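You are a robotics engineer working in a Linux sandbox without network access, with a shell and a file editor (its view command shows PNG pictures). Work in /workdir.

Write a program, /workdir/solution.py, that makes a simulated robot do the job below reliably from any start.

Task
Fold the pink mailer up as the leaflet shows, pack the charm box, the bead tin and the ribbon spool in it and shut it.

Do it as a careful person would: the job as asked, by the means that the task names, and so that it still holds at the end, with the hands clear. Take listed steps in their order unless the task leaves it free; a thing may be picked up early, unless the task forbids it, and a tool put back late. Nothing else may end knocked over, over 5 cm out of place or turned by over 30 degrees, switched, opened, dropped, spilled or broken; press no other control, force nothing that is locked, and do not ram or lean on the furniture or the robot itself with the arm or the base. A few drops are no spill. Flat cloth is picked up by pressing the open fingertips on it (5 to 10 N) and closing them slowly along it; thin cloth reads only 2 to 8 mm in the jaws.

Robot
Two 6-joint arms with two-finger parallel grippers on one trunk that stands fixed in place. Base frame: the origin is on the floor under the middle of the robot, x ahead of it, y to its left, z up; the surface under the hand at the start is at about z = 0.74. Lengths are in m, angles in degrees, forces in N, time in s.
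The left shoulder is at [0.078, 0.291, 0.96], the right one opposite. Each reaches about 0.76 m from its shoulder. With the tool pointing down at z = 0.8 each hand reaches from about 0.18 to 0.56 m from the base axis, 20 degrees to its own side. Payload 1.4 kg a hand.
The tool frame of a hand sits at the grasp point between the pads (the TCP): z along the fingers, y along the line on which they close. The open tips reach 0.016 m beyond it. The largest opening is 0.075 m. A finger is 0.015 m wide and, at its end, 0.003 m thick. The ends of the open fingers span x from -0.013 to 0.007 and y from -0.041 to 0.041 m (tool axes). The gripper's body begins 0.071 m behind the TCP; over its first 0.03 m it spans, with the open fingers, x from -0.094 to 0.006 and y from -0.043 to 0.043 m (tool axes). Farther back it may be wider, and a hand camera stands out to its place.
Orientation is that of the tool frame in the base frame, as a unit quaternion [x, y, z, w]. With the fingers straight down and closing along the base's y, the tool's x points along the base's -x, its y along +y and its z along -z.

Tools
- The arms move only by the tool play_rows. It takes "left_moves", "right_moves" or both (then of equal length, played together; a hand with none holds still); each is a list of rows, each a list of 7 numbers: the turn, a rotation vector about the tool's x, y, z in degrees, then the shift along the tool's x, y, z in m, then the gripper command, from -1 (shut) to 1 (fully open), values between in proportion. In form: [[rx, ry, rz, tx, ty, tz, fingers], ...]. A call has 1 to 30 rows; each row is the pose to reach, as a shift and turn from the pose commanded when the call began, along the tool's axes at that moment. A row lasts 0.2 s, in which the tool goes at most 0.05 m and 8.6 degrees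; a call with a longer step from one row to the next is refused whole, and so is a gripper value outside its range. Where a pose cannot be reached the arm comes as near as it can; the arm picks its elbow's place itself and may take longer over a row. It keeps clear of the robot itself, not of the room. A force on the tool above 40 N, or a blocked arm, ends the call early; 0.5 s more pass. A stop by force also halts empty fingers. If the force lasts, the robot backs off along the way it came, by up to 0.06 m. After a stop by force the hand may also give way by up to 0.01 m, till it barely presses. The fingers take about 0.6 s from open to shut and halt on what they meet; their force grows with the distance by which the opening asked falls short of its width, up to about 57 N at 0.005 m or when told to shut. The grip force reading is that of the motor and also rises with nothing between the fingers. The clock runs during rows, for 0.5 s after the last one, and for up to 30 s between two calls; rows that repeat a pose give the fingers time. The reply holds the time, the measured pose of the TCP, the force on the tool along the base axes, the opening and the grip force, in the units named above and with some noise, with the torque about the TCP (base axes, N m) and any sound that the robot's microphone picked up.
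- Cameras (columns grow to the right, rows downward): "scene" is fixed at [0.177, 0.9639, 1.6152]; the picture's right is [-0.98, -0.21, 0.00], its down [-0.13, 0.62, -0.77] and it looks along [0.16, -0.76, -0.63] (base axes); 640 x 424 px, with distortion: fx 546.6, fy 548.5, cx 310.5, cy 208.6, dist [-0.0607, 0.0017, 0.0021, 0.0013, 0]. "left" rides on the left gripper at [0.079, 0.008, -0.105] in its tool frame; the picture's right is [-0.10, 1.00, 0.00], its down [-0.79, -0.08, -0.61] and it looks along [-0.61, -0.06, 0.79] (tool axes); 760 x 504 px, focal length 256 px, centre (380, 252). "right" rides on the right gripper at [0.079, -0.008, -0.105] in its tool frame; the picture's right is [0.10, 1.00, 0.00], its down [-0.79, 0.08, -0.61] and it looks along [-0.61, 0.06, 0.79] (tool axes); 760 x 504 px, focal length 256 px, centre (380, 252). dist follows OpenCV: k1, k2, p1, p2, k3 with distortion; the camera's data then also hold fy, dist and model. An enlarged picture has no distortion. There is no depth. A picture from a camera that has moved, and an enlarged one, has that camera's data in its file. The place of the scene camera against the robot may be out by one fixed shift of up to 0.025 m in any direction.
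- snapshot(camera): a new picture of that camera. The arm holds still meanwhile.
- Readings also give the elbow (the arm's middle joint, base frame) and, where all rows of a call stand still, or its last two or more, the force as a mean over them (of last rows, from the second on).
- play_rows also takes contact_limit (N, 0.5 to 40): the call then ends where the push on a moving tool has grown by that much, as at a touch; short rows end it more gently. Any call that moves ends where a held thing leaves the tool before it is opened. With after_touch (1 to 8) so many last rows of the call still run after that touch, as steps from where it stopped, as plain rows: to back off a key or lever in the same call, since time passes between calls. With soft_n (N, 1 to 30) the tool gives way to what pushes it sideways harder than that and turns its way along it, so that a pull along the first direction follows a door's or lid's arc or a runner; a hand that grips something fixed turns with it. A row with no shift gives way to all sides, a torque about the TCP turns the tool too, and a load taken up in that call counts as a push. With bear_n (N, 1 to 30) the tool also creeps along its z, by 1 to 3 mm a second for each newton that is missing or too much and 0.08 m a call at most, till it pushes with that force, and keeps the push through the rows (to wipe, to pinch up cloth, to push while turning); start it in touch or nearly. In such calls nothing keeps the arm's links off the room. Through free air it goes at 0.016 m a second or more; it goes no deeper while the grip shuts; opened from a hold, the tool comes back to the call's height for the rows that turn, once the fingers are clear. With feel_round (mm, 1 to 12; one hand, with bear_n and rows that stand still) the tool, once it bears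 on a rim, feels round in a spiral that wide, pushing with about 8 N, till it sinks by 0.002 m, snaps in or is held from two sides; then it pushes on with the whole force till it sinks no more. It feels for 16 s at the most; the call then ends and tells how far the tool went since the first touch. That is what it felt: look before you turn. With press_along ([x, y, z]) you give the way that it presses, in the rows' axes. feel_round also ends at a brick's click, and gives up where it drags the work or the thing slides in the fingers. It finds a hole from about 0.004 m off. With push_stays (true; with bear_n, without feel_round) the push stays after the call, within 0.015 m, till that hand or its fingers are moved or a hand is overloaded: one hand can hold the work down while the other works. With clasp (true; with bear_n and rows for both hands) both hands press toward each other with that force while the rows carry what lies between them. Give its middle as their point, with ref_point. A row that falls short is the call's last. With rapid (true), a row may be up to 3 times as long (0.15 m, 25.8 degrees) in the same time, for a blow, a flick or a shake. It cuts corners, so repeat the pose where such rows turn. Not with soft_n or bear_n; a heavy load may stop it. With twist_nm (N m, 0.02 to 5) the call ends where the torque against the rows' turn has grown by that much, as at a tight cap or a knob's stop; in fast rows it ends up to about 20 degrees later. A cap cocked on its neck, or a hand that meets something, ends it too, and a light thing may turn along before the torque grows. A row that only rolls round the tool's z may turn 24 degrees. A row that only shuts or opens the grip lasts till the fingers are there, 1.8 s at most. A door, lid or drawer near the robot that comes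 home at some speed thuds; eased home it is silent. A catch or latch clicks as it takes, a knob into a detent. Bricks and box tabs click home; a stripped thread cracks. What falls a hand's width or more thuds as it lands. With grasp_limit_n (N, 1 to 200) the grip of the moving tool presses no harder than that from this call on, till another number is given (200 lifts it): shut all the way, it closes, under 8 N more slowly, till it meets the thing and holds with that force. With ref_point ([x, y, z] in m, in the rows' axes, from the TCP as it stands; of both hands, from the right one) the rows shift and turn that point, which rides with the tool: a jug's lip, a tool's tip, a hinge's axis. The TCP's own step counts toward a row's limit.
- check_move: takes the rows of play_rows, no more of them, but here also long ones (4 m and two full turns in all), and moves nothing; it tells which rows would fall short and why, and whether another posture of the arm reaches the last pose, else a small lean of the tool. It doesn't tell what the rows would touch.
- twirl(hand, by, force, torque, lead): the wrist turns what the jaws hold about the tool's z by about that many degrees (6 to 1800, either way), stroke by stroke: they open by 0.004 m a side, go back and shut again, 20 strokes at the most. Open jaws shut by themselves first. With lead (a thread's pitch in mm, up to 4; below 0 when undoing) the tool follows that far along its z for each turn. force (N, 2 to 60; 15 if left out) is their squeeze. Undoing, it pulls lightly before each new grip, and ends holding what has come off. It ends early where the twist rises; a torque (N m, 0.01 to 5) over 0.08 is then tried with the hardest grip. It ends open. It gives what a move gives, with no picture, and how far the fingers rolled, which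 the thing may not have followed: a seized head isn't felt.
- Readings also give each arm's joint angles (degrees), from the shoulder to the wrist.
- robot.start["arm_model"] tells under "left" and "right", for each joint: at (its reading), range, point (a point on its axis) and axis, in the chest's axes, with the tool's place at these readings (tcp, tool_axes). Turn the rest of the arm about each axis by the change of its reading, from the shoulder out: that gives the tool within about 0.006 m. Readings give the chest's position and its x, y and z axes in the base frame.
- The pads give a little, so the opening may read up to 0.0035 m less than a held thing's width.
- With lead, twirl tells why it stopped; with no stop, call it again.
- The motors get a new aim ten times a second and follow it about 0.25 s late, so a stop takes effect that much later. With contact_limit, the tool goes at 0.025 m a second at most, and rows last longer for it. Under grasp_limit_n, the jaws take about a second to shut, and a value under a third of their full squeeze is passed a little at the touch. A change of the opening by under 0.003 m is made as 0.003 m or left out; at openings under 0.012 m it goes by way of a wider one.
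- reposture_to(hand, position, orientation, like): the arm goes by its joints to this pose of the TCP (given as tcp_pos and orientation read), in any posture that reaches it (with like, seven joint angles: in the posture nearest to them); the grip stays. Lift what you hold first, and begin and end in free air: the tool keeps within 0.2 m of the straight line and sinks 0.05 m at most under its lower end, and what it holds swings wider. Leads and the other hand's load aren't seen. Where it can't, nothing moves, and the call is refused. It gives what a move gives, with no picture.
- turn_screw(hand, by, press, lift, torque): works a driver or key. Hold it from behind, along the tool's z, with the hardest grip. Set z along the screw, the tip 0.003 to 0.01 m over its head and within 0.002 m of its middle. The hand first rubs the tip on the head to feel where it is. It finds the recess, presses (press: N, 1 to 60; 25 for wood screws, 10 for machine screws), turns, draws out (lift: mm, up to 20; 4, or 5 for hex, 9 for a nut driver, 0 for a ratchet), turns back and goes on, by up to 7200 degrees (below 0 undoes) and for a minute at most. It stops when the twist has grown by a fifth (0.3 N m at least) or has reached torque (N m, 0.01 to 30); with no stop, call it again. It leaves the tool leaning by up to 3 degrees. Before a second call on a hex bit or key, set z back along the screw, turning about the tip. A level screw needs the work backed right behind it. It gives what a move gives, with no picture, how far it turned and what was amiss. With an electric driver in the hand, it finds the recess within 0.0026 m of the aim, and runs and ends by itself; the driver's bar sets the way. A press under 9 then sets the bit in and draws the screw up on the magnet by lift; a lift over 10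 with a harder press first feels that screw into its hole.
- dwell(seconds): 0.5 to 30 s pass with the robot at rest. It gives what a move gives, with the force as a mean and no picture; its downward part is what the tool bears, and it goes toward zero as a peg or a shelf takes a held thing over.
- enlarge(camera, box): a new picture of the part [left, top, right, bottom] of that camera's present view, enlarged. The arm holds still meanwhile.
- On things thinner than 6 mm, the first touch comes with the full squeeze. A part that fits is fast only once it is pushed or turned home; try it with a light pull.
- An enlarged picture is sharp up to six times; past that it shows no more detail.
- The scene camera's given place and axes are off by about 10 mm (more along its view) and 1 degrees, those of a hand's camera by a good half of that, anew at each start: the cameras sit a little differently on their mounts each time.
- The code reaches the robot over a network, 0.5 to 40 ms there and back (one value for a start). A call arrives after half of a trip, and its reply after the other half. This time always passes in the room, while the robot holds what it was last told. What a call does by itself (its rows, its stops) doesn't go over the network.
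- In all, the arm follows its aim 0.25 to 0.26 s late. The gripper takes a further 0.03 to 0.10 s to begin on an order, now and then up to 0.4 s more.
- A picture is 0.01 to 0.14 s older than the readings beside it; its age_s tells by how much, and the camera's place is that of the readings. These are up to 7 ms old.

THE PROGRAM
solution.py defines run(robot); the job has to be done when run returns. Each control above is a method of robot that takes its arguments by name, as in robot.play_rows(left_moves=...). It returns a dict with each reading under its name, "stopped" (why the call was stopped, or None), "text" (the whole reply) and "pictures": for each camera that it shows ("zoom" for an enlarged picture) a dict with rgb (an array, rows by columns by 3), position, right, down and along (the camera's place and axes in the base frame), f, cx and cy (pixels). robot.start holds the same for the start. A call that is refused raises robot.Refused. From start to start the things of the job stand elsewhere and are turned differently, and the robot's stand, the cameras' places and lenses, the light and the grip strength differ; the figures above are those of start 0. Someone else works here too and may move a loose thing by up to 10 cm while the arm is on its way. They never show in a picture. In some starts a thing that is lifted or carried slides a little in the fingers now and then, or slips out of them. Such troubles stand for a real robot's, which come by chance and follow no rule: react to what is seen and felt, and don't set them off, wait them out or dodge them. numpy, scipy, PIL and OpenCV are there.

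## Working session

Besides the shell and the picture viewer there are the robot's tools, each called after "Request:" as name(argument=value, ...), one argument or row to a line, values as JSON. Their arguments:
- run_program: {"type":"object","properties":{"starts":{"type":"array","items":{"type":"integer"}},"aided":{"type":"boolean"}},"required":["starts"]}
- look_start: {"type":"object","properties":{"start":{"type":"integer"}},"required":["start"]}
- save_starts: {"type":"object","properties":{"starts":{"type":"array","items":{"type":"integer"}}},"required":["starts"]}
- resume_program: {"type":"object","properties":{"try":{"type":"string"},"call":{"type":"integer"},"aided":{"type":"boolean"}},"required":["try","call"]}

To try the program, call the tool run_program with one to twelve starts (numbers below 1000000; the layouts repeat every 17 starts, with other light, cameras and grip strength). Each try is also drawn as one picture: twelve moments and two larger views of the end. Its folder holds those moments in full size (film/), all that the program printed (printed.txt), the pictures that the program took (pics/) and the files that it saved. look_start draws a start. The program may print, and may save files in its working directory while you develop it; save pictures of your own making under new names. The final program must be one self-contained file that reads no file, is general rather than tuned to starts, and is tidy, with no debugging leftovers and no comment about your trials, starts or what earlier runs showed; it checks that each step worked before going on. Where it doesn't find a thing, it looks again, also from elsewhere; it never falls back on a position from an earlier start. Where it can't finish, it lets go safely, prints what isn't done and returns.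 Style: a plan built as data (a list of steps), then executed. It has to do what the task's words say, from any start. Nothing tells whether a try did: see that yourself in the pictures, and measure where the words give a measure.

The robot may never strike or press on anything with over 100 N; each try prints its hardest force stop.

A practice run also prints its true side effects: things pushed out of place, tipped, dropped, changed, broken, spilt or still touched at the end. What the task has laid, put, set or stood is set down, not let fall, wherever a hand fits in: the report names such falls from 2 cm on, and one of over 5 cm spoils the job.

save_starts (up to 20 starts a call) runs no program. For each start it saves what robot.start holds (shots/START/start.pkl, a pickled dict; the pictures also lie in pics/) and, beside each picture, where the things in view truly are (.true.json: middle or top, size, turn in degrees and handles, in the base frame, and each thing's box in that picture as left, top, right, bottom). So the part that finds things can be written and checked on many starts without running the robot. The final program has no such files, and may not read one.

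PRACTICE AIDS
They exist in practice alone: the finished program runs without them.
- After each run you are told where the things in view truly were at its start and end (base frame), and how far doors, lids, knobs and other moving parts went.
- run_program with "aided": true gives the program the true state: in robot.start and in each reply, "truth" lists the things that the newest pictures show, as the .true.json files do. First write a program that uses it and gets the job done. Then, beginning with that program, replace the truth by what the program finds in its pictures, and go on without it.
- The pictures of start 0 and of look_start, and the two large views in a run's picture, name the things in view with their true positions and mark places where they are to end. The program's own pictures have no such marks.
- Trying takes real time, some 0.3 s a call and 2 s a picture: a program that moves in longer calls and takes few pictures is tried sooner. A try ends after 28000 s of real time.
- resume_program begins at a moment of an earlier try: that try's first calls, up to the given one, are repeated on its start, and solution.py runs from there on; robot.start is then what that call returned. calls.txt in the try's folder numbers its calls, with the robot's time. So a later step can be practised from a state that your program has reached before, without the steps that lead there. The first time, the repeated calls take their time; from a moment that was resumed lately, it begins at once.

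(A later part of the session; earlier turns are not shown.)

```bash
cd /workdir; cat src/h_fold.py
```

```text
# ---------------------------------------------------------------- folding the blank into a box

# The tool's z and x with a front ear at 55, 105 and 170 degrees.
FRONT_EAR_HANDS = {
    "left": [(0.2, -0.7, -0.67, 0, 0.7, -0.7), (0.1, -0.74, -0.67, 0.1, 0.66, -0.7), (-0.14, -0.72, -0.68, 0.25, 0.66, -0.7)],
    "right": [(0.1, 0.56, -0.82, 0, 0.8, 0.6), (0, 0.56, -0.83, -0.2, 0.8, 0.58), (-0.15, 0.56, -0.82, -0.2, 0.8, 0.58)]}
# Rolling a side wall over: angles of its top and inner wall, the finger's place on the inner wall, tilt, push in and down.
ROLLING = [(12, 8, 0.015, 35, 5, 2), (36, 12, 0.014, 35, 5, 5.5), (62, 15, 0.013, 32, 4.5, 8.5), (85, 20, 0.013, 28, 3, 11),
           (72, 10, 0.018, 25, 2, 2)]
# Then down round the double wall: height of the tips, opening, tilt, push in and down.
SINKING = [(0.066, 0.046, 8, 2, 2), (0.044, 0.046, 0, 2, 5), (0.03, 0.038, 0, 1, 5), (0.023, 0.038, 0, 0, 2), (0.023, 0.034, 0, 0, 0),
           (0.023, 0.028, 0, 0, 0)]
# From there to where the inner finger lies over the top: height of the outer fingertip and tilt, and the opening.
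HOOKING, HOOK = [(0.022, 0), (0.036, 15), (0.046, 30), (0.05, 45)], 0.026
DOUBLE_WALL = 0.009
# The jaws stop a little off what is asked, so several openings near that of the double wall are tried.
TAB_OPENINGS = [(0.0105, 0.0099, 0.0096, 0.0093, 0.0098), (0.0102, 0.0096, 0.009, 0.0099), (0.0108, 0.01, 0.0094, 0.0087)]


class Folding(Bench):

    def slide(self):
        """Press two fingertips on the flat blank and slide it. They slip a third of the way, so they go farther."""
        goal = self.station("pry")
        share = 1 / max(1, *np.divide(apart(self.M, goal), (0.09, 30)))
        goal = self.clear(between(self.M, goal, share), OUTLINE)
        way = [between(self.M, goal, t) for t in np.linspace(0, 1.45, 9)]

        def on(side, spot):
            poses = []
            for M in way:
                point = app(M, (spot[0], SIGN[side] * spot[1], CARD))
                out = (point - self.arms[side].points[0]) * (1, 1, 0)
                R = frame(unit(out) * np.interp(np.linalg.norm(out), (0.42, 0.66), (0, 0.9)) - Z, -out)
                poses.append(pose(R, point - R @ TIP))
            return poses

        def fit(side, poses):
            slipped = app(inv(self.M), app(poses[4], TIP))[:2].tolist()
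            return (cv2.pointPolygonTest(np.float32(OUTLINE), slipped, False) > 0 or poses[0][2, 2] < -0.95) and all(
                T[0, 3] > max(0.25, self.edge + 0.01) and self.arms[side].room(T) > 6 for T in poses[::4])

        spots = [(0, 0.205), (0.03, 0.17), (0.04, 0.12), (0.1, 0.11), (0.19, 0.11), (0.25, 0.05), (-0.09, 0.11), (-0.03, 0.06)]
        choices = [[poses for poses in (on(side, spot) for spot in spots) if fit(side, poses)] for side in SIDES]
        self.demand(all(choices), "the blank is out of reach")
        paths = dict(zip(SIDES, max(product(*choices), key=lambda pair: pair[0][4][1, 3] - pair[1][4][1, 3])))
        self.move({side: self.arms[side].swing([shifted(path[0], 0.08 * Z)]) for side, path in paths.items()}, opening=0)
        self.glance("right")
        self.busy = dict.fromkeys(SIDES, True)
        self.move({side: shifted(path[0], 0.01 * Z) for side, path in paths.items()})
        self.move({side: path[0] for side, path in paths.items()}, dict.fromkeys(SIDES, -5 * Z), step=0.007, linger=1)
        self.move(paths, {side: 2 * unit(path[-1][:3, 3] - path[0][:3, 3]) - 5 * Z for side, path in paths.items()},
                  step=0.015, linger=2)
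        self.move({side: [path[-1], shifted(path[-1], 0.08 * Z)] for side, path in paths.items()})
        self.M, self.busy = goal, dict.fromkeys(SIDES, False)

    def pin_back_wall(self, z, x):
        T = self.hand((0.105, -0.015, CARD), z, x)
        self.approach("right", shifted(T, 0.07 * Z), 0)
        self.go("right", shifted(T, 0.008 * Z))
        self.go("right", T, -3 * Z, step=0.01)
        self.press("right", T, 22)

    def unpin(self):
        T = self.arms["right"].aim
        self.leave("right", [T, shifted(T, 0.08 * Z)])

    def pry(self):
        """With the back wall pinned, push on the blank's front edge and lift it by friction, which starts the crease."""
        opening, force = 0.05, 4.5 + 1.5 * self.attempt

        def at(angle, radius, tilt=6, rise=0.0):
            point = (0.059 - radius * cos(angle), 0.055, radius * sin(angle) + rise)
            return self.hand(point, (sin(tilt), -0.35, -cos(tilt)), Y, (0, -opening / 2, TIP[2]))

        self.pin_back_wall((-0.08, 0.28, -0.96), (-0.3, -0.95, 0))
        self.approach("left", at(0, 0.195, 15, 0.1), opening)
        self.work("left", at(0, 0.187, rise=0.006), linger=1)
        self.work("left", [at(0, 0.186)] * 2, [0 * Z, -2 * Z], step=0.01)
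        self.work("left", at(0, 0.18), (3, 0, -2), step=0.01)
        self.work("left", at(0, 0.18), (force, 0, -4))
        angles = np.linspace(10, 58, 6)
        self.work("left", [at(a, 0.178, 6 + 0.3 * a) for a in angles],
                  [rot(Y, a) @ (force, 0, min(a / 8, 2)) for a in angles], step=0.025)
        self.work("left", [at(29, 0.179, 12), at(29, 0.2, 12)], [rot(Y, 29) @ (0.4 * force, 0, 0), 0 * Z], step=0.015)
        self.leave("left", at(29, 0.2, 12, 0.05))
        self.unpin()

    def tip_up(self):
        """Get a finger under the lifted front and push the floor up past upright, so that it stays tipped."""
        def finger(point, share=0.0):
            return self.hand(point, blend(share, (0, 1), [(0.6, -0.35, -0.72), (0.86, -0.4, -0.31)]), (-0.28, 1, 0))

        angles = np.linspace(16, 102, 10)
        walls = [self.panel("front wall", {"tipped": a}) for a in angles]
        path = [finger(app(P, (0.043, -0.06, np.interp(a, (16, 46), (-0.024, -0.005)))), (a - 16) / 30) for a, P in zip(angles, walls)]
        self.pin_back_wall((-0.25, 0.28, -0.93), (-0.1, -1, 0))
        self.approach("left", finger((-0.135, 0.12, 0.1)), 0)
        self.work("left", [finger((-0.14, 0.125, 0.025)), finger((-0.105, 0.11, 0.016)), finger((-0.098, 0.06, 0.016))], step=0.015)
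        self.work("left", path, [np.interp(a, (16, 46), (0.5, 1.5)) * P[:3, 2] for a, P in zip(angles, walls)], step=0.02)
        self.call("dwell", seconds=2)
        self.work("left", path[:2:-1])
        self.leave("left", [self.off(path[3], (-0.03, 0.04, 0)), self.off(path[3], (-0.05, 0.12, 0.12))])
        self.unpin()

    def fold_front(self):
        """Take the front wall, set the floor down where the hand can turn well, and bend the wall far over."""
        G, tipped, now = grip(0.033, -0.055, -28, -1), self.angle("tipped"), self.angle("front wall")
        self.pinch("right", "front wall", G)
        way = self.route("fold")
        shares = np.linspace(0, 1, len(way) + 1)[1:]
        self.go("right", [self.place("front wall", {"tipped": tipped * (1 - t), "front wall": now + (68 - now) * t}, M) @ G
                          for t, M in zip(shares, way)], np.outer(shares, -3 * Z), step=0.02)
        self.M, self.angles["tipped"] = way[-1], 0

        def at(*angles):
            return [self.place("front wall", {"front wall": a}) @ G for a in angles]

        self.go("right", at(80, 100, 120, 140, 148), np.outer((4, 4, 7, 7, 9), -Z))
        self.call("dwell", seconds=10)
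        self.go("right", at(125, 105, 86), -2 * Z)
        self.let_go("right")

    def hold_front(self, side, G, angle):
        self.pinch(side, "front wall", G)
        self.angles["front wall"] = angle
        self.press(side, self.place("front wall") @ G, 10)

    def fold_back(self):
        """Take the lid and bend the back wall far over by it."""
        G = grip(0.08, -0.065, 33, 1)

        def at(*pairs):
            return [self.place("lid", {"back wall": wall, "lid": lid}) @ G for wall, lid in pairs]

        self.hold_front("left", grip(0.032, -0.06, -15, -1), 72)
        self.see()
        self.pinch("right", "lid", G, 0.07)
        angles = [a for a in (55, 70, 85, 100, 115, 130, 146) if a > self.angle("back wall")]
        self.work("right", at(*((a, min(self.angle("lid"), 100 - a)) for a in angles)),
                  [blend(a, (55, 85, 115, 146), [(-3, 0, -1), (-3, 0, -3), (-3, 0, -8), (-1, 0, -14)]) for a in angles], step=0.02)
        self.call("dwell", seconds=10)
        self.work("right", at((120, -30), (100, -22), (86, -18)))
        self.let_go("right", 0.08)
        self.let_go("left")

    def turn_round(self):
        """Slide the mailer by its front wall to where each hand can work on one side."""
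        G = grip(0.032, 0, 0, -1)
        self.pinch("right", "front wall", G)
        self.carry("right ears")
        self.let_go("right", 0.08)

    def hold_front_from(self, side, angle):
        self.hold_front(side, grip(0.032, -SIGN[side] * 0.055, SIGN[side] * 27, SIGN[side]), angle)

    def ear_is_in(self, name):
        return 80 < self.angle(name) < 118

    def fold_ears(self, side):
        self.hold_front_from(OTHER[side], 83)
        self.carry(side + " ears")
        for end in ("back", "front"):
            if not self.ear_is_in(f"{side} {end} ear"):
                self.see()
                self.fold_ear(side, end)
        self.let_go(OTHER[side])

    def fold_ear(self, side, end):
        """Sweep an ear round with a fingertip until it almost lies on its wall; it springs back to about square."""
        name, s = f"{side} {end} ear", SIGN[side]

        def at(angle):
            if end == "front":
                axes, height = blend(angle, (55, 105, 170), FRONT_EAR_HANDS[side]), np.interp(angle, (30, 90), (0.022, 0.032))
            else:
                turn = np.interp(angle, (20, 70, 160), (0, 10, 50))
                axes, height = (sin(turn), -s * cos(turn), -0.9, -cos(turn), -s * sin(turn), 0), 0.02
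            P = self.panel(name, {name: angle})
            point = app(P, (np.interp(angle, (30, 90), (0.044, 0.041)), 0, -0.007))
            return self.hand(point + P[:3, 1] * (height - point[2]) / P[2, 1], axes[:3], axes[3:])

        angles = (-10, 20, 40, 60, 80, 100, 120, 140, 155, 165 if end == "front" else 170)
        self.approach(side, self.off(at(-33), (0.05 if end == "front" else -0.06, s * 0.07, 0.06)), 0)
        self.work(side, [self.off(at(-33), (0, s * 0.04, 0.005)), at(-33)])
        self.work(side, [at(a) for a in angles], [(1.3 if a < 150 else 2) * self.panel(name, {name: a})[:3, 2] for a in angles],
                  step=0.015)
        self.call("dwell", seconds=5)
        self.leave(side, [at(a) for a in (150, 120, 95, 75)] + [self.off(at(75), (0, s * 0.04, 0.07))])
        self.angles[name] = 98

    def straighten(self):
        """Stand the front wall upright, and push the back wall up from behind a wing of the lid."""
        def at(angle):
            return self.hand(app(self.panel("left lid wing", {"back wall": angle}), (0.036, 0.015, -0.01)), (0.2, -0.88, -0.42), -X)

        self.hold_front_from("right", 92)
        self.see()
        angles = np.linspace(self.angle("back wall"), 100, 4)
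        behind = at(angles[0] - 8)
        self.approach("left", self.off(behind, (-0.08, 0.08, 0.02)), 0)
        self.work("left", [self.off(behind, 0.045 * Y), behind])
        self.work("left", [at(a) for a in angles], [0.7 * self.panel("lid", {"back wall": a})[:3, 2] for a in angles], step=0.015)
        self.call("dwell", seconds=1)
        self.leave("left", [at(80), self.off(at(80), 0.05 * Y), self.off(at(80), (-0.03, 0.08, 0.04))])
        self.carry("right side")
        self.let_go("right")

    def side_hand(self, side, tilt, lean=22):
        """The tool's z for work on a side wall, tilted in across it and leant along it."""
        return np.array([sin(lean), -SIGN[side] * sin(tilt) * cos(lean), -cos(tilt) * cos(lean)])

    def astride(self, side, height, opening, tilt=0):
        """The pose with the jaws across a side wall and the outer finger on its outer face."""
        return self.hand((0, SIGN[side] * (0.0948 - opening / 2), height), self.side_hand(side, tilt), -X)

    def hold_side(self, T, force):
        self.approach("right", back(T, 0.07), 0.035)
        self.go("right", T, step=0.02, linger=1)
        self.demand(0.007 < self.fingers("right", 0.006, grasp_limit_n=200) < 0.012, "the right hand has missed the side wall")
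        self.press("right", T, force)

    def bring_box(self, station):
        self.hold_side(self.hand((-0.03, -0.0903, 0.04), self.side_hand("right", 0, 10), -X), 2)
        self.carry(station)
        self.let_go("right")

    def fold_side(self, side):
        """Raise a side wall, roll it over the ears and click its tabs into the floor. The other hand holds the box."""
        if side == "right":
            G = grip(-0.012, 0, 20, -1)
            self.pinch("left", "left lid wing", G, 0.085)
            self.press("left", self.arms["left"].aim, 8)
            self.angles.update({"back wall": 89, "lid": -19})
            self.press("left", self.place("left lid wing") @ G, 8)
        else:
            self.hold_side(self.astride("right", 0.03, DOUBLE_WALL), 6)
        self.see()
        clicks = self.clicks
        if side in self.rolled:
            self.carry(side + " side")
            self.catch_side(side)
        else:
            self.raise_side(side, *((0.028, 4) if side == "right" else (0.003, 9)))
            if side == "left":
                self.carry("left side")
            self.roll_side(side)
        self.latch_side(side, clicks + 2)
        self.let_go(OTHER[side], 0.1)

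    def raise_side(self, side, lift, roll):
        """The other hand lifts this side of the box off the table, so that a finger gets under the wall."""
        out, (other, force) = SIGN[side] * Y, self.holder
        held = self.arms[other].aim

        def finger(beyond, height, tilt):
            return self.hand(out * (0.0933 + beyond) + height * Z, self.side_hand(side, tilt, 25), -X)

        self.approach(side, [finger(0.16, 0.1, 45), finger(0.155, 0.03, 50)], 0)
        self.go(other, [held, shifted(self.M @ about(-0.093 * out, X, roll * SIGN[side]) @ inv(self.M) @ held, lift * Z)], step=0.015)
        self.go(side, [finger(0.145, 0.016, 55), finger(0.13, 0.008, 55), finger(0.116, 0.007, 55)], step=0.02)
        self.go(other, held, step=0.015)
        self.press(other, held, force)
        angles = np.array([15, 30, 45, 60, 75, 88])
        radii, tilts = np.interp(angles, (10, 60), (0.116, 0.1)), np.interp(angles, (40, 90), (50, 35))
        self.work(side, [finger(r * cos(a - 5), r * sin(a - 5), tilt) for a, r, tilt in zip(angles, radii, tilts)],
                  [1.2 * (Z * cos(a) - out * sin(a)) for a in angles], step=0.02)

    def roll_side(self, side):
        """One finger pushes the inner wall over the top; then the two go down astride the double wall."""
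        out, opening = SIGN[side] * Y, 0.034

        def at(top, inner, place, tilt, outer=90):
            P = self.panel(side + " inner wall", {side + " outer wall": outer, side + " wall top": top, side + " inner wall": inner})
            return self.hand(app(P, (place, 0, -CARD / 2)), self.side_hand(side, tilt), -X, (0.007, -SIGN[side] * opening / 2, TIP[2]))

        self.work(side, at(3, 3, 0.017, 35, 78), -1.5 * out, opening, linger=1, step=0.015)
        for *where, inward, down in ROLLING:
            self.work(side, at(*where), -inward * out - down * Z, step=0.015)
        self.rolled.add(side)
        for height, opening, tilt, inward, down in SINKING:
            self.work(side, self.astride(side, height, opening, tilt), -inward * out - down * Z, opening, step=0.015)

    def latch_side(self, side, clicks):
        """Stroke the inner wall down until its tabs are heard to click in; if they don't, press on its top in between."""
        for number, openings in enumerate(TAB_OPENINGS):
            if number:
                self.work(side, self.hooked(side, *HOOKING[0]), opening=HOOK, linger=1)
                self.work(side, [self.hooked(side, *stage) for stage in HOOKING[1:]], step=0.02)
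                self.press_top(side)
            for opening in (0.023, 0.018):
                self.work(side, self.astride(side, 0.025, opening), opening=opening, linger=2)
            for opening in openings:
                if self.clicks < clicks:
                    self.stroke(side, opening, 4 + 2 * number)
            if self.clicks >= clicks:
                self.latched.add(side)
                self.angles.update(side_wall(side))
                break
        self.fingers(side, 0.04)
        self.leave(side, self.off(self.arms[side].aim, (0.012, 0, 0.085)))

    def stroke(self, side, opening, force):
        """Close the jaws nearly on the double wall, which brings the tabs to their slots, and draw them down."""
        self.work(side, self.astride(side, 0.026, 0.0145), opening=0.0145, linger=1)
        self.work(side, self.astride(side, 0.026, opening), opening=opening, linger=4)
        self.work(side, self.astride(side, 0.017, opening), -force * Z, step=0.01, linger=2)
        self.work(side, self.astride(side, 0.019, opening), opening=0.0145, linger=1)

    def hooked(self, side, height, tilt, opening=HOOK, outer=90):
        """The pose with the outer fingertip on the outer wall at this height, and the inner finger slanting over the top."""
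        P = self.panel(side + " outer wall", {side + " outer wall": outer})
        return self.hand(app(P, (height, 0, -0.002)), self.side_hand(side, tilt), -X, (0, SIGN[side] * opening / 2, TIP[2]))

    def press_top(self, side):
        for force in (8, 15, 22):
            self.work(side, self.hooked(side, 0.036, 45), -force * Z, step=0.01, linger=2)
        self.work(side, [self.hooked(side, *stage) for stage in HOOKING[::-1]], step=0.02)

    def catch_side(self, side):
        """Push a rolled wall that has sprung open upright again, and hook the inner finger over it."""
        inward, now = -1.5 * SIGN[side] * Y, self.angle(side + " outer wall")
        path = [self.hooked(side, 0.05, 45 + (90 - outer) / 5, 0.07, outer) for outer in np.linspace(now - 12, 90, 5)]
        self.approach(side, self.off(path[0], (0, SIGN[side] * 0.04, 0.03)), 0.07)
        self.work(side, path, inward, step=0.015)
        for opening in (0.058, 0.046, 0.036, HOOK):
            self.work(side, self.hooked(side, 0.05, 45, opening), inward)
            self.fingers(side, opening)
        self.press_top(side)
```

```bash
cd /workdir; cat src/i_pack.py src/j_shut.py; cat dev/dv.py
```

```text
# ---------------------------------------------------------------- packing

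LEANS = range(-12, 48, 3)
# The items go in a row across the box, clear of the lid's wings: where each lands, and whereto it then slides.
ROW = {"charm box": (0.05, 0.05), "bead tin": (-0.006, 0.002), "ribbon spool": (-0.055, -0.049)}


class Packing(Bench):

    def __init__(self, robot):
        super().__init__(robot)
        self.places = {}    # the poses of the items that were last seen outside the box
        self.stowed = {}    # the places of the others, in the box's axes
        self.end = None     # the side at which the row begins: 1 left, -1 right
        self.load = None    # the item in the left hand, and the hand's poses since it took it

    def inside(self, place):
        return (np.abs(app(inv(self.M), place[:3, 3])[:2]) < (0.055, 0.083)).all()

    def is_packed(self, name):
        if name not in self.stowed or self.end is None:
            return False
        ahead, aside, _ = self.stowed[name]
        return abs(ahead) < 0.02 and abs(aside) + ITEMS[name].length / 2 < 0.0795 and self.end * aside > ROW[name][1] - 0.007

    def spot(self, picture, name, around, reach):
        """The item's pose on the tray, in the box or on the table, or None."""
        place = find_item(picture, name, on_table(*around[:2, 3], heading(around)) @ pose(None, TRAY_FLOOR * Z), reach)
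        if place is not None:
            on_tray = (np.abs(app(inv(self.tray), place[:3, 3])[:2]) < TRAY_HALF + 0.01).all()
            sight = app(place, ITEM_HEIGHT * Z) - picture.pose[:3, 3]
            place = shifted(place, sight / sight[2] * ((CARD if self.inside(place) else TRAY_FLOOR * on_tray) - TRAY_FLOOR))
            self.forget(name)
            if self.inside(place):
                self.stowed[name] = app(inv(self.M), place[:3, 3])
            else:
                self.places[name] = place
        return place

    def forget(self, name):
        self.places.pop(name, None)
        self.stowed.pop(name, None)

    def over_tray(self):
        """A pose of the left hand from which its camera sees the tray and the table between it and the box."""
        middle = (2 * self.tray[:3, 3] + self.M[:3, 3]) / 3
        return self.viewpoint("left", middle, product((0.12, 0.2, 0.05), (0.08, 0.16), (0.36, 0.3)))

    def over_box(self):
        """A pose of the left hand from which its camera sees the box's floor, as steeply as the arm allows."""
        arm = self.arms["left"]
        cameras = [self.in_box(0.079 + 0.22 * sin(lean - 3), 0.24) @ downward((0, 0, 0), 0, lean) for lean in (0, 6, 12, 18, 24)]
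        return max((C @ pose(None, -arm.mount[:3, 3]) for C in cameras), key=lambda T: min(arm.room(T), 8))

    def look_for(self, name):
        """The item's pose, from above the tray or else from other sides."""
        middle = between(self.tray, self.M, 0.4)
        for side, T in (("left", self.over_tray()), ("left", self.over_box()), *((side, self.lookout(side)) for side in SIDES)):
            self.come(side, [shifted(T, max(0, TABLE + 0.2 - T[2, 3]) * Z), T], 0.075)
            picture = self.look(side)
            found = {other: self.spot(picture, other, middle, 0.3) for other in ITEMS if not self.is_packed(other)}
            if found[name] is not None:
                return found[name]
        raise Trouble(f"the {name} is not to be seen")

    def facing(self, name, place):
        """The item's pose with its x along the row, or away from the left shoulder and clear of the lid, as its shape allows."""
        away = bearing(place[:3, 3] - self.arms["left"].points[0])
        away = np.interp(app(inv(self.M), place[:3, 3])[0], (0.1, 0.18), (heading(self.M) + 10, away))
        turn = ((heading(self.M) - 90 if self.near_box(place) else away) - heading(place) + 180) % 360 - 180
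        return place @ pose(rot(Z, turn if ITEMS[name].round else 180 * round(turn / 180)))

    def near_box(self, place):
        return (np.abs(app(inv(self.M), place[:3, 3])[:2]) < (0.08, 0.165)).all()

    def in_box(self, aside, height=0.0):
        return self.M @ pose(rot(Z, -90), (-0.001, aside, CARD + height))

    def ease(self, lean, places):
        """How well the left arm reaches these places with the hand at this lean."""
        rooms = [self.arms["left"].room(shifted(P, height * Z) @ item_grip(lean)) for P in places for height in (0, 0.05)]
        return min(*rooms, 25) - 0.1 * abs(lean - 19)

    def best_way(self, name, place):
        """The hand's lean, and the end at which the row begins or else a stop on the tray from which the item can go on."""
        now = [app(inv(self.M), place[:3, 3])[1]] * int(self.inside(place))
        ways = [(self.ease(lean, [place, shifted(place, 0.03 * Z), self.in_box(end * ROW[name][0])]), lean, end)
                for end in ([self.end] if any(map(self.is_packed, ITEMS)) else [1, -1])
                for lean in LEANS if all(hand_fits(lean, aside) for aside in [end * ROW[name][0], *now])]
        ease, lean, end = max(ways, default=(0, 0, 0))
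        if ease > 3:
            return lean, end, None
        stops = [self.facing(name, self.tray @ pose(None, (x, 0, TRAY_FLOOR))) for x in (0, -0.045, 0.045, -0.09, 0.09)]
        stop = max(stops, key=lambda P: min([0.06] + [apart(P, other)[0] for n, other in self.places.items() if n != name]))
        ease, lean = max((self.ease(lean, [place, stop]), lean) for lean in LEANS if all(hand_fits(lean, aside) for aside in now))
        self.demand(ease > 0, f"the {name} is out of reach")
        return lean, self.end, stop

    def pack(self, name):
        """Hover over the item until it is seen to lie still, take it, and put it in the box or nearer to it."""
        place = self.facing(name, self.look_for(name))
        for _ in range(4):
            lean, self.end, stop = self.best_way(name, place)
            G, inside = item_grip(lean), self.inside(place)
            self.travel("left", shifted(place @ G, (0.085 if self.near_box(place) else 0.05) * Z),
                        opening=ITEMS[name].width + 0.008 if inside else 0.075, linger=1)
            before, place = place, self.spot(self.look("left"), name, place, 0.12)
            self.demand(place is not None, f"the {name} is no longer there")
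            place = self.facing(name, place)
            if apart(before, place)[0] < 0.008:
                break
        self.take(name, place @ G)
        if stop is not None:
            self.bear([shifted(T @ G, (0.075 if inside else 0.035) * Z) for T in (place, stop)])
            self.set_down(stop @ G, 0.05)
            return
        if not inside:
            gate = self.off(self.in_box(max(0.2, app(inv(self.M), place[:3, 3])[1] - 0.02), 0.075) @ G, -0.02 * X)
            level = shifted(place @ G, 0.075 * Z)
            self.bear([level, pose(between(level, gate, 0.5)[:3, :3], gate[:3, 3]), gate])
            self.demand(in_place(self.look("left"), self.M, self.angles), "the box has been moved")
        self.put_in(name, G, 0.03 if inside else 0.078)

    def take(self, name, T):
        self.busy["left"] = True
        self.go("left", [shifted(T, 0.025 * Z), T], step=0.02, linger=1)
        self.fingers("left", 0, grasp_limit_n=15)
        self.call("dwell", seconds=0.7)
        self.demand(abs(self.width("left") - ITEMS[name].width + 0.001) < 0.005, f"the hand has missed the {name}")
        self.load = name, [T]
        self.forget(name)
        self.go("left", shifted(T, 0.03 * Z), carrying=True)

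    def holds(self):
        return self.load is not None and self.width("left") > ITEMS[self.load[0]].width - 0.008

    def bear(self, poses):
        self.travel("left", poses, carrying=True, linger=1)
        self.load[1].extend(poses)
        self.demand(self.holds(), f"the {self.load[0]} has slipped out")

    def put_in(self, name, G, height):
        """Over the wall, see how the item sits in the fingers; land it beside the others, slide it up to them and look."""
        landing, slot = self.end * np.array(ROW[name])
        self.bear([self.in_box(0.6 * landing, height) @ G])
        expected = self.arms["left"].pose @ inv(G)
        held = find_item(self.look("left"), name, expected, 0.015)
        if held is not None:
            G = shifted(G, -app(inv(expected), held[:3, 3]) * X)
        self.go("left", [self.in_box(landing, h) @ G for h in (min(height, 0.05), 0.025)], step=0.02, carrying=True)
        self.go("left", [self.in_box(aside, 0.004) @ G for aside in (landing, slot)], step=0.01, carrying=True)
        self.set_down(self.in_box(slot) @ G, 0.085)
        self.travel("left", self.over_box(), linger=1)
        picture = self.look("left")
        self.estimate([picture], {})
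        for other in [name, *filter(self.is_packed, ITEMS)]:
            self.spot(picture, other, self.in_box(0), 0.07)

    def set_down(self, T, height):
        """Set the load down with the hand at this pose, and lift the hand off it to that height."""
        self.go("left", [shifted(T, 0.004 * Z), T], [0 * Z, -0.4 * Z], step=0.01, linger=1, carrying=True)
        self.go("left", self.arms["left"].pose)
        self.fingers("left", ITEMS[self.load[0]].width + 0.006)
        self.load = None
        self.leave("left", [back(T, rise / -T[2, 2]) for rise in (0.025, height)], step=0.025)

    def put_back(self):
        way = self.load[1]
        self.go("left", [*way[:0:-1], shifted(way[0], 0.04 * Z)])
        self.set_down(way[0], 0.085)

    def stand_off(self):
        if self.holds():
            self.manages(f"put the {self.load[0]} back", self.put_back)
        self.load = None
        super().stand_off()


def item_grip(lean):
    R = downward((0, 0, 0), 0, lean)[:3, :3]
    return pose(R, 0.007 * Z - R @ TIP)


def hand_fits(lean, aside):
    """Whether the fingers, which widen toward their backs, and the camera keep clear of both side walls."""
    return (-0.021 - aside) / 0.0016 <= lean <= np.interp(aside, (-0.045, -0.02, 0, 0.05), (24, 40, 42, 15))


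# ---------------------------------------------------------------- shutting the box

WING_GRIPS = {side: grip(0.038, -s * 0.019, s * 65, -s) for side, s in SIGN.items()}
PROPPED = 42   # the angle at which the lid's wing lands on the finger under it
# Lowering the lid with its flap between the jaws: its angle and their opening.
LOWERING = [(47, 0.046), (54, 0.046), (60, 0.046), (66, 0.046), (71, 0.046), (76, 0.05), (81, 0.056), (86, 0.062), (91, 0.062)]


class Shutting(Bench):

    def wings_are_in(self):
        return self.angle("lid") > 45 or (self.angle("lid") > 15 and min(map(self.angle, WINGS)) > 70)

    def fold_wings(self):
        """Take a wing in each hand, fold both and tilt the lid until they are caught between the side walls."""
        def at(lid, wing, M=None):
            changes = {"lid": lid, **dict.fromkeys(WINGS, wing)}
            return {side: self.place(side + " lid wing", changes, M) @ WING_GRIPS[side] for side in SIDES}

        def both(stages, force):
            self.move({side: [stage[side] for stage in stages] for side in SIDES}, dict.fromkeys(SIDES, -force * Z), step=0.02, linger=1)

        self.pinch("left", "left lid wing", WING_GRIPS["left"], 0.04, 0.03)
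        self.angles["lid"] = 0
        self.go("left", self.place("left lid wing") @ WING_GRIPS["left"], -3 * Z)
        self.see()
        self.pinch("right", "right lid wing", WING_GRIPS["right"], 0.04, 0.03)
        goal = self.station("shut")
        both([at(5 * t, 93 * t, between(self.M, goal, t)) for t in (0.3, 0.6, 1)], 0)
        self.M = goal
        both([at(15, 93), at(25, 92), at(35, 91), at(45, 90), at(52, 90)], 2.5)
        self.call("dwell", seconds=8)
        self.move({side: arm.aim for side, arm in self.arms.items()})
        self.move({side: arm.aim for side, arm in self.arms.items()}, opening=0.02, linger=2)
        way_out = [(10, 0, 0, 0), (25, 0.01, 0.07, 0.015), (40, 0.02, 0.11, 0.06)]
        self.move({side: [self.off(back(arm.aim, 0.03) @ pose(rot(Y, pitch)), (x, SIGN[side] * y, z)) for pitch, x, y, z in way_out]
                   for side, arm in self.arms.items()})
        self.busy = dict.fromkeys(SIDES, False)

    def prop_lid(self):
        """Lay the left hand's fingers on the side wall under the lid, where they stop it halfway and hold the box."""
        def at(*point):
            z = (sin(38) * cos(22), -cos(38) * cos(22), -sin(22))
            return self.hand(point, z, (-cos(38), -sin(38), 0), (-0.007, 0, TIP[2]))

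        self.approach("left", at(-0.05, 0.15, 0.1), 0)
        self.go("left", [at(-0.04, 0.13, 0.085), at(-0.028, 0.1, 0.078), at(-0.026, 0.068, 0.073)], step=0.02)
        self.go("left", at(-0.02, 0.068, 0.068), -3 * Z, step=0.01)
        self.press("left", at(-0.02, 0.068, 0.066), 12)

    def tuck(self):
        """Bend the tuck flap down over the propped lid, keep it bent between the jaws, and lower it into the box."""
        def on_flap(lid, flap, pitch, opening=0.066, place=0.038):
            P = self.panel("tuck flap", {"lid": lid, "tuck flap": flap})
            return self.hand(app(P, (place, 0, -CARD / 2)), (cos(pitch), 0, -sin(pitch)), -Y, (0, opening / 2, TIP[2])), P[:3, 2]

        def on_both(lid, opening):
            """One fingertip on the lid, the other on the flap, but never below the front wall's top."""
            changes = {"lid": lid, "tuck flap": 116}
            near = app(self.panel("tuck flap", changes), (0.041, 0, -CARD / 2))
            P = self.panel("lid", changes)
            far = app(P, (0.071, 0, -CARD / 2))
            across = unit(np.maximum(near, (-1, -1, 0.068)) - far)
            return self.hand(far + across * opening / 2, np.cross(across, Y), -Y), P[:3, 2]

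        self.prop_lid()
        self.see()
        lid, bent = self.angle("lid"), self.angle("tuck flap")
        first = on_flap(lid, bent, 62)[0]
        self.approach("right", [self.off(first, (-0.05, -0.15, 0.04)), self.off(first, 0.04 * Z)], 0.066)
        self.work("right", on_flap(lid - 3, bent, 68, place=0.036)[0], step=0.02)
        self.insist("right", [on_flap(lid + 3, bent, 70), on_flap(PROPPED, bent + 2, 73)], 0.5, 3)
        flaps = [flap for flap in (10, 20, 35, 50, 65, 80, 92, 100) if flap > bent]
        self.insist("right", [on_flap(PROPPED, flap, min(75 + flap / 5, 82)) for flap in flaps], 4, 9)
        for opening, force in ((0.058, 4), (0.052, 2)):
            self.work("right", on_flap(PROPPED - 1, 104, 84, opening, 0.04)[0], (force, 0, -3), opening, step=0.015)
        self.work("right", on_both(PROPPED - 1, 0.046)[0], -3 * Z, 0.046, step=0.015, linger=2)
        prop = self.arms["left"].pose
        self.leave("left", [prop, self.off(prop, (-0.012, 0.03, 0.012)), self.off(prop, (-0.03, 0.09, 0.04))], step=0.015)
        for lid, opening in LOWERING:
            self.arms["right"].opening = opening
            self.insist("right", [on_both(lid, opening)], 3, 6 if lid < 85 else 12)
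        T = on_both(*LOWERING[-1])[0]
        self.work("right", T, -11 * Z, linger=3)
        self.leave("right", [T, self.hand((-0.045, 0, 0.12), (0.35, 0, -1), -Y)])

    def flap_is_in(self):
        return self.angle("lid") > 72 and self.angle("lid") + self.angle("tuck flap") > 155

    def press_lid(self):
        def at(lid):
            return self.hand(app(self.panel("lid", {"lid": lid}), (0.095, 0, -CARD / 2)), (0.35, 0, -1), -X)

        now = self.angle("lid")
        self.approach("right", shifted(at(now), 0.035 * Z), 0)
        self.insist("right", [(at(lid), -Z) for lid in (now, 74, 82, 88, 91, 92) if lid >= now], 2, 12)
        self.work("right", at(92), -12 * Z, linger=2)
        self.leave("right", [at(90), shifted(at(90), 0.06 * Z)])


import sys,glob,pickle,os,traceback,time,gzip
for _f in sorted(glob.glob('/workdir/src/*.py')): exec(compile(open(_f).read(),_f,'exec'),globals())
np.set_printoptions(suppress=True,linewidth=200,formatter={'float':lambda x:f'{x:g}','int':str})
ABB={'FW':'front wall','BW':'back wall','LID':'lid','TF':'tuck flap','TIP':'tipped'}
for _s in SIDES:
    for _n in ('front ear','back ear','outer wall','wall top','inner wall','lid wing'): ABB[(_s[0]+''.join(w[0] for w in _n.split())).upper()]=_s+' '+_n
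SH={v:k for k,v in ABB.items()}
def ang(**k): return {ABB[a]:v for a,v in k.items()}
def fa(A,ref=None,tol=1.5): return ' '.join(f'{SH[n]}={v:.0f}' for n,v in A.items() if abs(v-(ref or {}).get(n,0))>tol)
def fm(M): return f'({M[0,3]:.3f},{M[1,3]:.3f},{heading(M):.1f})'
def caller():
    st=[t for t in traceback.extract_stack() if '/src/' in t.filename and os.path.basename(t.filename)[0] in 'hijz' and t.name!='work_through']
    return f'{st[-1].name}:{st[-1].lineno}' if st else 'see'
def pack_pic(p): return dict(jpg=cv2.imencode('.png',p.rgb)[1],pose=p.pose,focal=p.focal,centre=p.centre,dist=p.distortion)
def unpack_pic(d):
    T=d['pose']; p=Picture(dict(rgb=cv2.imdecode(d['jpg'],1),along=T[:3,2],right=T[:3,0],position=T[:3,3],f=d['focal'][0],fy=d['focal'][1],cx=d['centre'][0],cy=d['centre'][1],dist=d['dist'])); return p
def true_tray(T):
    return on_table(*T['bead tin']['centre'][:2],bearing(np.subtract(T['charm box']['centre'],T['ribbon spool']['centre'])))
class Dev(Job):
    """logs; with truthful, uses the truth in place of the vision"""
    n=0; off_=None; tM=None; nd=0; stop_at=None
    def __init__(s,robot):
        s.tA={}; s.shown={}; s.T={}; Job.__init__(s,robot)
    def __getstate__(s):
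        d=dict(s.__dict__); d.pop('robot'); d['reply']={k:v for k,v in d['reply'].items() if k!='pictures'}; return d
    def call(s,name,**kw):
        r=Job.call(s,name,**kw); s.n+=1
        if 'truth' in r: s.take_truth(r['truth'])
        if name=='play_rows':
            for l in r['text'].split('\n'):
                if not l.startswith(('clock','left_','right_','chest','stops so','left joints','right joints')): print('    !',s.n,l[:160])
        return r
    def take_truth(s,truth):
        T={t['name']:t for t in truth}; s.T.update(T); s.fresh=T
        s.tA.update({n[12:]:t['now'] for n,t in T.items() if 'now' in t and n.startswith('pink mailer ')})
        if 'pink mailer' in T:
            m=T['pink mailer']; s.tilt=m['tilt']; s.tA['tipped']=m['tilt'] if m['tilt']>2 and s.tA.get('front wall',0)<50 else 0
        P=fold(s.tA); N=[n for n in('front wall','back wall','left outer wall','right outer wall','left front ear','right front ear','left back ear','right back ear') if 'pink mailer '+n in T]
        k=[n for n in N if 'wall' in n]
        if len(k)>1: N=k
        if len(N)<2: return
        A=np.array([P[n][:2,3] for n in N]); B=np.array([T['pink mailer '+n]['pivot'][:2] for n in N]); a=A-A.mean(0); c=B-B.mean(0)
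        yaw=np.degrees(np.arctan2((a[:,0]*c[:,1]-a[:,1]*c[:,0]).sum(),(a*c).sum()))
        s.tM=on_table(*(B.mean(0)-rot(Z,yaw)[:2,:2]@A.mean(0)),yaw)
    def move(s,paths,*a,**k):
        try: Job.move(s,paths,*a,**k)
        finally:
            if s.M is not None and caller()!='see':
                I=inv(s.M); o=f'{s.n:3d} {caller():16s}'
                for side in paths:
                    if len(paths)>1 and s.holder and s.holder[0]==side: continue
                    arm=s.arms[side]; p=app(I@arm.pose,TIP)*1000; e=app(I@arm.aim,TIP)*1000-p
                    o+=f' {side[0]}{np.round(p).astype(int)} e{np.round(e).astype(int)} f{np.round(I[:3,:3]@arm.felt(),1)} w{s.width(side)*1000:.1f}'
                if s.off_ is not None:
                    D=I@s.off_@s.tM; o+=f' |{D[0,3]*1000:.0f},{D[1,3]*1000:.0f},{heading(D):.0f} t{s.tilt} '+fa(s.tA,s.shown)
                    s.shown.update({n:v for n,v in s.tA.items() if abs(v-s.shown.get(n,0))>1.5})
                if caller().startswith(('latch','roll_side','stroke','press_top','catch')) or os.environ.get('TAB'):
                    k=list(paths)[0]; A=s.tA; t=app(fold(A)[k+' inner wall'],(.064,0,0))*1000
                    o=o.split(' t'+str(s.tilt))[0]+f' t{s.tilt} |'+' '.join(f'{A.get(n,0):.1f}' for n in (k+' outer wall',k+' wall top',k+' inner wall','back wall','front wall'))+f' tab {abs(t[1]):.1f},{t[2]:.1f}'
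                print(o)
    def dump(s,kind,**d):
        s.nd+=1; pickle.dump(dict(d,kind=kind,at=caller(),step=s.step,M=s.M,angles=dict(s.angles),tM=None if s.off_ is None else s.off_@s.tM,tA=dict(s.tA),T=dict(s.T),off=s.off_,tilt=getattr(s,'tilt',0),
                                 hands={k:(a.pose,s.width(k),s.busy[k]) for k,a in s.arms.items()}),open(f'data_{s.n:04d}_{kind}.pkl','wb'))
    def estimate(s,pictures,outcome):
        if s.off_ is None and s.tM is not None: s.off_=s.M@inv(s.tM); print('calibrated',fm(s.M),'true',fm(s.tM))
        s.dump('box',pictures=[pack_pic(p) for p in pictures],outcome=outcome,locked=s.locked())
        t=time.process_time(); Job.estimate(s,pictures,outcome); o=f'  seen {fm(s.M)} {fa({n:v for n,v in s.angles.items() if n not in s.locked()},tol=4)} q{LAST["track"][2]:.2f} {time.process_time()-t:.0f}s'
        if s.tM is not None:
            D=inv(s.off_@s.tM)@s.M; o+=f' ERR {D[0,3]*1000:.1f},{D[1,3]*1000:.1f},{heading(D):.1f} '+fa({n:s.angle(n)-v for n,v in s.tA.items()},tol=4.5)
        print(o)
    def spot(s,p,name,around,reach):
        J=Job.spot(s,p,name,around,reach); t=s.T.get(name); o=f'   {name} q{LAST["match_item"][1]:.2f} '+(fm(J) if J is not None else 'NONE')+f' {np.round(s.stowed[name][:2]*1000) if name in s.stowed else ""}'
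        if t and s.off_ is not None:
            I=app(s.off_,np.array(t['centre'])-.0085*Z); o+=f' true tilt {t["tilt"]} inbox {np.round(app(inv(s.off_@s.tM),I)*1000)}'+(f' err {np.round((J[:3,3]-I)*1000)}' if J is not None else '')
        if J is None: s.dump('item',pictures=[pack_pic(p)],name=name)
        print(o); return J
    def perform(s,step):
        s.step=step.what
        if s.stop_at and s.stop_at in step.what: raise SystemExit
        s.top=LAST['top']; pickle.dump(s,open(f'state_{s.n:04d}.pkl','wb'))
        print(f"== {step.what} #{s.tries[step.what]+1} call {s.n} t={s.reply.get('clock',0):.0f}")
        if step.what in s.hooks: s.hooks[step.what](s)
        Job.perform(s,step)
        if 'tray' in step.what and 'find' in step.what and s.tray is not None: print('tray',fm(s.tray),' '.join(k+fm(s.station(k)) for k in STATIONS))
LAST={}; Dev.hooks={}
def _watch(name,show=None):
    f=globals()[name]
    def g(*a,**k):
        r=LAST[name]=f(*a,**k)
        if show: print('  ',name,show(r,*a))
        return r
    globals()[name]=g
for _n in ('track','match_item'): _watch(_n)
if not os.environ.get('QUIET') and not sys.argv[0].endswith(('tt.py','ti.py','dry.py')):
    _watch('find_blank',lambda r,*a:f'{fm(r[0])} {r[1]:.2f}'); _watch('find_tray',lambda r,*a:f'{fm(r[0])} {r[1]:.2f}'); _watch('calibrate',lambda r,rig,*a:f'{fm(r)} misfit {rig.misfit:.2f}')
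_due=due
def due(job,step):
    if sys._getframe(1).f_code.co_name=='work_through': LAST['top']=[p.what for p in PLAN].index(step.what)
    return _due(job,step)
def dev(resume=None,stop_at=None,first=None,hooks={}):
    def run(robot):
        out=sys.stdout; sys.stdout=open('log.txt','w',buffering=1); Dev.hooks=hooks
        try:
            if resume:
                s=pickle.load(open(glob.glob(f'/workdir/runs/{resume[0]}*/state_{resume[1]:04d}.pkl')[0],'rb')); s.robot=robot; s.__dict__.setdefault('rolled',set(s.latched))
            else: s=Dev(robot); s.top=0
            s.stop_at=stop_at
            if first: first(s)
            work_through(s,PLAN[s.top:])
        except SystemExit: pass
        except Exception as e:
            print('CRASH',repr(e)[:300],[(os.path.basename(t.filename),t.lineno) for t in traceback.extract_tb(e.__traceback__)][1:])
        sys.stdout=out; print(open('log.txt').read().split('\n')[-2][:200])
    return run
```

```bash
cd /workdir; cat sm.sh; ./sm.sh 084_start0 | tail -75
```

```text
#!/bin/bash
# summary of a log
grep -E "^==|Trouble|seen|CRASH|!|q[01]\.|misfit|find_|Could" /workdir/runs/$1/log.txt | cut -c1-${W:-200}
== fold the front wall up #1 call 199 t=176
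  seen (0.375,-0.125,-65.4) FW=84 BW=45 LFE=-4 q0.96 1s ERR -0.0,-1.6,0.4 LFE=6 RFE=6
== fold the back wall up #1 call 223 t=209
  seen (0.375,-0.125,-65.5) FW=69 BW=45 LFE=-8 RFE=-6 q0.90 0s ERR 0.0,-2.2,0.3 
  seen (0.375,-0.124,-65.9) FW=72 BW=78 LID=-17 LFE=-10 LBE=-5 RFE=-7 RBE=-4 q0.94 1s ERR 0.3,-1.5,-0.0 
== turn the mailer square to the robot #1 call 262 t=258
  seen (0.376,-0.192,-8.9) FW=72 BW=69 LID=-20 LFE=-11 LBE=-6 RFE=-9 RBE=-6 q0.91 0s ERR -0.8,0.5,-0.2 
== fold the right ears in #1 call 281 t=275
  seen (0.376,-0.191,-8.3) FW=83 BW=69 LID=-20 LFE=-11 LBE=-6 RFE=-11 RBE=-5 q0.89 0s ERR -0.3,0.7,0.5 
  seen (0.377,-0.192,-8.3) FW=83 BW=61 LID=-22 LFE=-11 LBE=-7 RFE=-11 RBE=101 q0.96 0s ERR -0.2,-0.1,0.3 
  seen (0.376,-0.191,-8.2) FW=85 BW=60 LID=-21 LFE=-8 LBE=-6 RFE=98 RBE=98 q0.87 0s ERR -1.2,-0.1,0.0 
== fold the left ears in #1 call 328 t=340
  seen (0.353,-0.194,-3.2) FW=83 BW=62 LID=-21 LFE=-11 LBE=-6 RFE=97 RBE=98 q0.94 0s ERR -0.8,-0.0,0.1 
  seen (0.350,-0.195,-3.2) FW=88 BW=63 LID=-19 LFE=-13 LBE=101 RFE=97 RBE=98 q0.96 0s ERR -1.5,-0.3,-0.1 
  seen (0.350,-0.195,-3.1) FW=86 BW=64 LID=-20 LFE=101 LBE=101 RFE=98 RBE=99 q0.97 0s ERR -1.6,0.4,0.1 
== stand both walls upright #1 call 375 t=398
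  seen (0.348,-0.197,-3.4) FW=96 BW=63 LID=-19 LFE=100 LBE=102 RFE=97 RBE=98 q0.99 0s ERR -1.8,-2.4,0.4 
  seen (0.362,-0.192,4.5) FW=91 BW=80 LID=-19 LFE=100 LBE=102 RFE=97 RBE=100 q0.99 0s ERR -0.7,0.6,0.1 
== roll the right side wall over and lock it #1 call 410 t=432
  seen (0.363,-0.192,5.4) FW=91 BW=91 LID=-20 LFE=99 LBE=101 RFE=97 RBE=102 q0.97 0s ERR -0.6,1.5,-0.1 
    ! 462 stopped in row 3 (right hand): the held thing left the tool; the commanded pose is now the measured one
    ! 472 heard: click, click
  seen (0.361,-0.192,4.8) FW=92 BW=90 LID=-19 LFE=99 LBE=101 q0.98 0s ERR -0.3,0.6,0.4 
== roll the left side wall over and lock it #1 call 488 t=486
  seen (0.361,-0.198,5.0) FW=92 BW=91 LID=-20 LFE=100 LBE=101 q0.99 0s ERR -1.4,-2.4,0.6 
    ! 542 stopped in row 3 (left hand): the held thing left the tool; the commanded pose is now the measured one
    ! 546 stopped in row 2 (left hand): the held thing left the tool; the commanded pose is now the measured one
    ! 550 stopped in row 3 (left hand): the held thing left the tool; the commanded pose is now the measured one
    ! 554 stopped in row 3 (left hand): the held thing left the tool; the commanded pose is now the measured one
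    ! 588 heard: click, click
  seen (0.367,-0.185,-2.9) FW=93 BW=89 LID=-18 q0.85 1s ERR -1.0,-0.0,-0.0 
== bring the box to the tray #1 call 604 t=571
  seen (0.332,-0.040,-12.2) FW=90 BW=89 LID=-19 q0.97 0s ERR -1.5,-1.5,0.2 
== pack the charm box #1 call 627 t=589
   charm box q0.95 (0.274,0.215,7.9)  true tilt 0 inbox [-112 236 4] err [-2 -1 0]
   bead tin q0.99 (0.364,0.221,-3.1)  true tilt 0 inbox [-25 262 4] err [-2 -1 0]
   ribbon spool q0.97 (0.454,0.228,-3.1)  true tilt 0 inbox [60 288 4] err [-1 -1 0]
   charm box q0.81 (0.305,0.220,7.9)  true tilt 0 inbox [-84 247 4] err [-1 -0 0]
   charm box q0.84 (0.306,0.221,7.9)  true tilt 0 inbox [-84 247 4] err [0 0 0]
  seen (0.331,-0.041,-12.1) FW=90 BW=90 LID=-20 q0.97 0s ERR -1.8,-2.3,0.5 
   charm box q0.81 (0.340,0.011,-102.1) [-3 53] true tilt 0 inbox [-4 52 3] err [-2 -1 0]
  seen (0.331,-0.040,-12.0) FW=91 BW=89 LID=-19 q0.97 0s ERR -2.4,-1.0,0.4 
== pack the bead tin #1 call 668 t=625
   bead tin q0.99 (0.364,0.221,-3.0)  true tilt 0 inbox [-25 262 4] err [-2 -1 0]
   ribbon spool q0.96 (0.454,0.228,-3.0)  true tilt 0 inbox [60 288 4] err [-1 -1 0]
   bead tin q0.99 (0.364,0.223,-2.0)  true tilt 0 inbox [-26 262 4] err [-2 1 0]
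  seen (0.333,-0.041,-12.1) FW=89 BW=91 LID=-21 q0.97 0s ERR -0.4,-2.2,0.5 
   bead tin q0.95 (0.331,-0.032,-102.1) [-4 8] true tilt 0 inbox [-4 7 4] err [-1 -1 -1]
   charm box q0.84 (0.340,0.012,-102.1) [-4 53] true tilt 0 inbox [-4 53 3] err [-1 -2 0]
  seen (0.333,-0.039,-12.2) FW=90 BW=90 LID=-20 q0.97 0s ERR -1.1,-0.4,0.3 
== pack the ribbon spool #1 call 706 t=659
   ribbon spool q0.96 (0.453,0.229,-3.1)  true tilt 0 inbox [60 288 4] err [-2 0 0]
   ribbon spool q0.98 (0.455,0.230,-2.2)  true tilt 0 inbox [60 288 4] err [-0 1 0]
  seen (0.332,-0.041,-12.2) FW=90 BW=91 LID=-21 q0.97 0s ERR -1.0,-2.4,0.4 
   ribbon spool q0.94 (0.320,-0.079,-102.2) [-5 -40] true tilt 1 inbox [-4 -41 4] err [-2 -1 -1]
   charm box q0.83 (0.340,0.012,-102.2) [-4 53] true tilt 0 inbox [-4 53 3] err [-1 -2 0]
   bead tin q0.94 (0.331,-0.032,-102.2) [-4 9] true tilt 0 inbox [-4 7 4] err [-1 -1 -1]
  seen (0.332,-0.039,-12.0) FW=91 BW=89 LID=-19 q0.97 0s ERR -2.1,-0.8,0.4 
== bring the box between the hands #1 call 744 t=694
  seen (0.328,-0.078,13.4) FW=91 BW=89 LID=-19 q0.98 0s ERR -2.1,0.3,0.0 
== fold the lid's wings in #1 call 767 t=711
  seen (0.329,-0.076,14.0) FW=93 BW=90 q0.98 0s ERR -1.4,1.5,0.1 
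  seen (0.468,-0.093,-10.8) FW=91 BW=92 LID=27 LLW=90 RLW=84 q0.95 1s ERR -1.9,1.1,-0.1 LLW=5
== tuck the flap in #1 call 800 t=750
  seen (0.471,-0.094,-11.5) FW=90 BW=92 LID=26 LLW=90 RLW=84 q0.88 0s ERR -1.4,2.0,-0.2 LLW=5
  seen (0.469,-0.093,-11.2) FW=89 BW=92 LID=83 TF=88 q0.99 1s ERR -1.0,1.6,0.2 LWT=-13 LIW=13 RLW=-5 TF=-9
== press the lid home #1 call 870 t=800
  seen (0.469,-0.093,-11.2) FW=89 BW=91 LID=83 TF=87 q0.99 0s ERR -1.2,1.9,0.2 LWT=-13 LIW=13 RLW=-5 TF=-9
== press the lid home #2 call 889 t=815
  seen (0.470,-0.093,-11.3) FW=90 BW=91 LID=84 TF=87 q0.99 0s ERR -0.5,1.7,0.1 LWT=-13 LIW=13 RLW=-5 TF=-9
== press the lid home #3 call 908 t=830
  seen (0.469,-0.093,-11.3) FW=90 BW=91 LID=84 TF=87 q0.98 0s ERR -0.9,1.7,0.1 LWT=-13 LIW=13 RLW=-5 TF=-8
== press the lid home #4 call 927 t=844
  seen (0.469,-0.093,-11.3) FW=90 BW=91 LID=84 TF=87 q0.99 0s ERR -0.8,1.6,0.1 LWT=-13 LIW=13 RLW=-5 TF=-9
Could not press the lid home. Not done: press the lid home.
```

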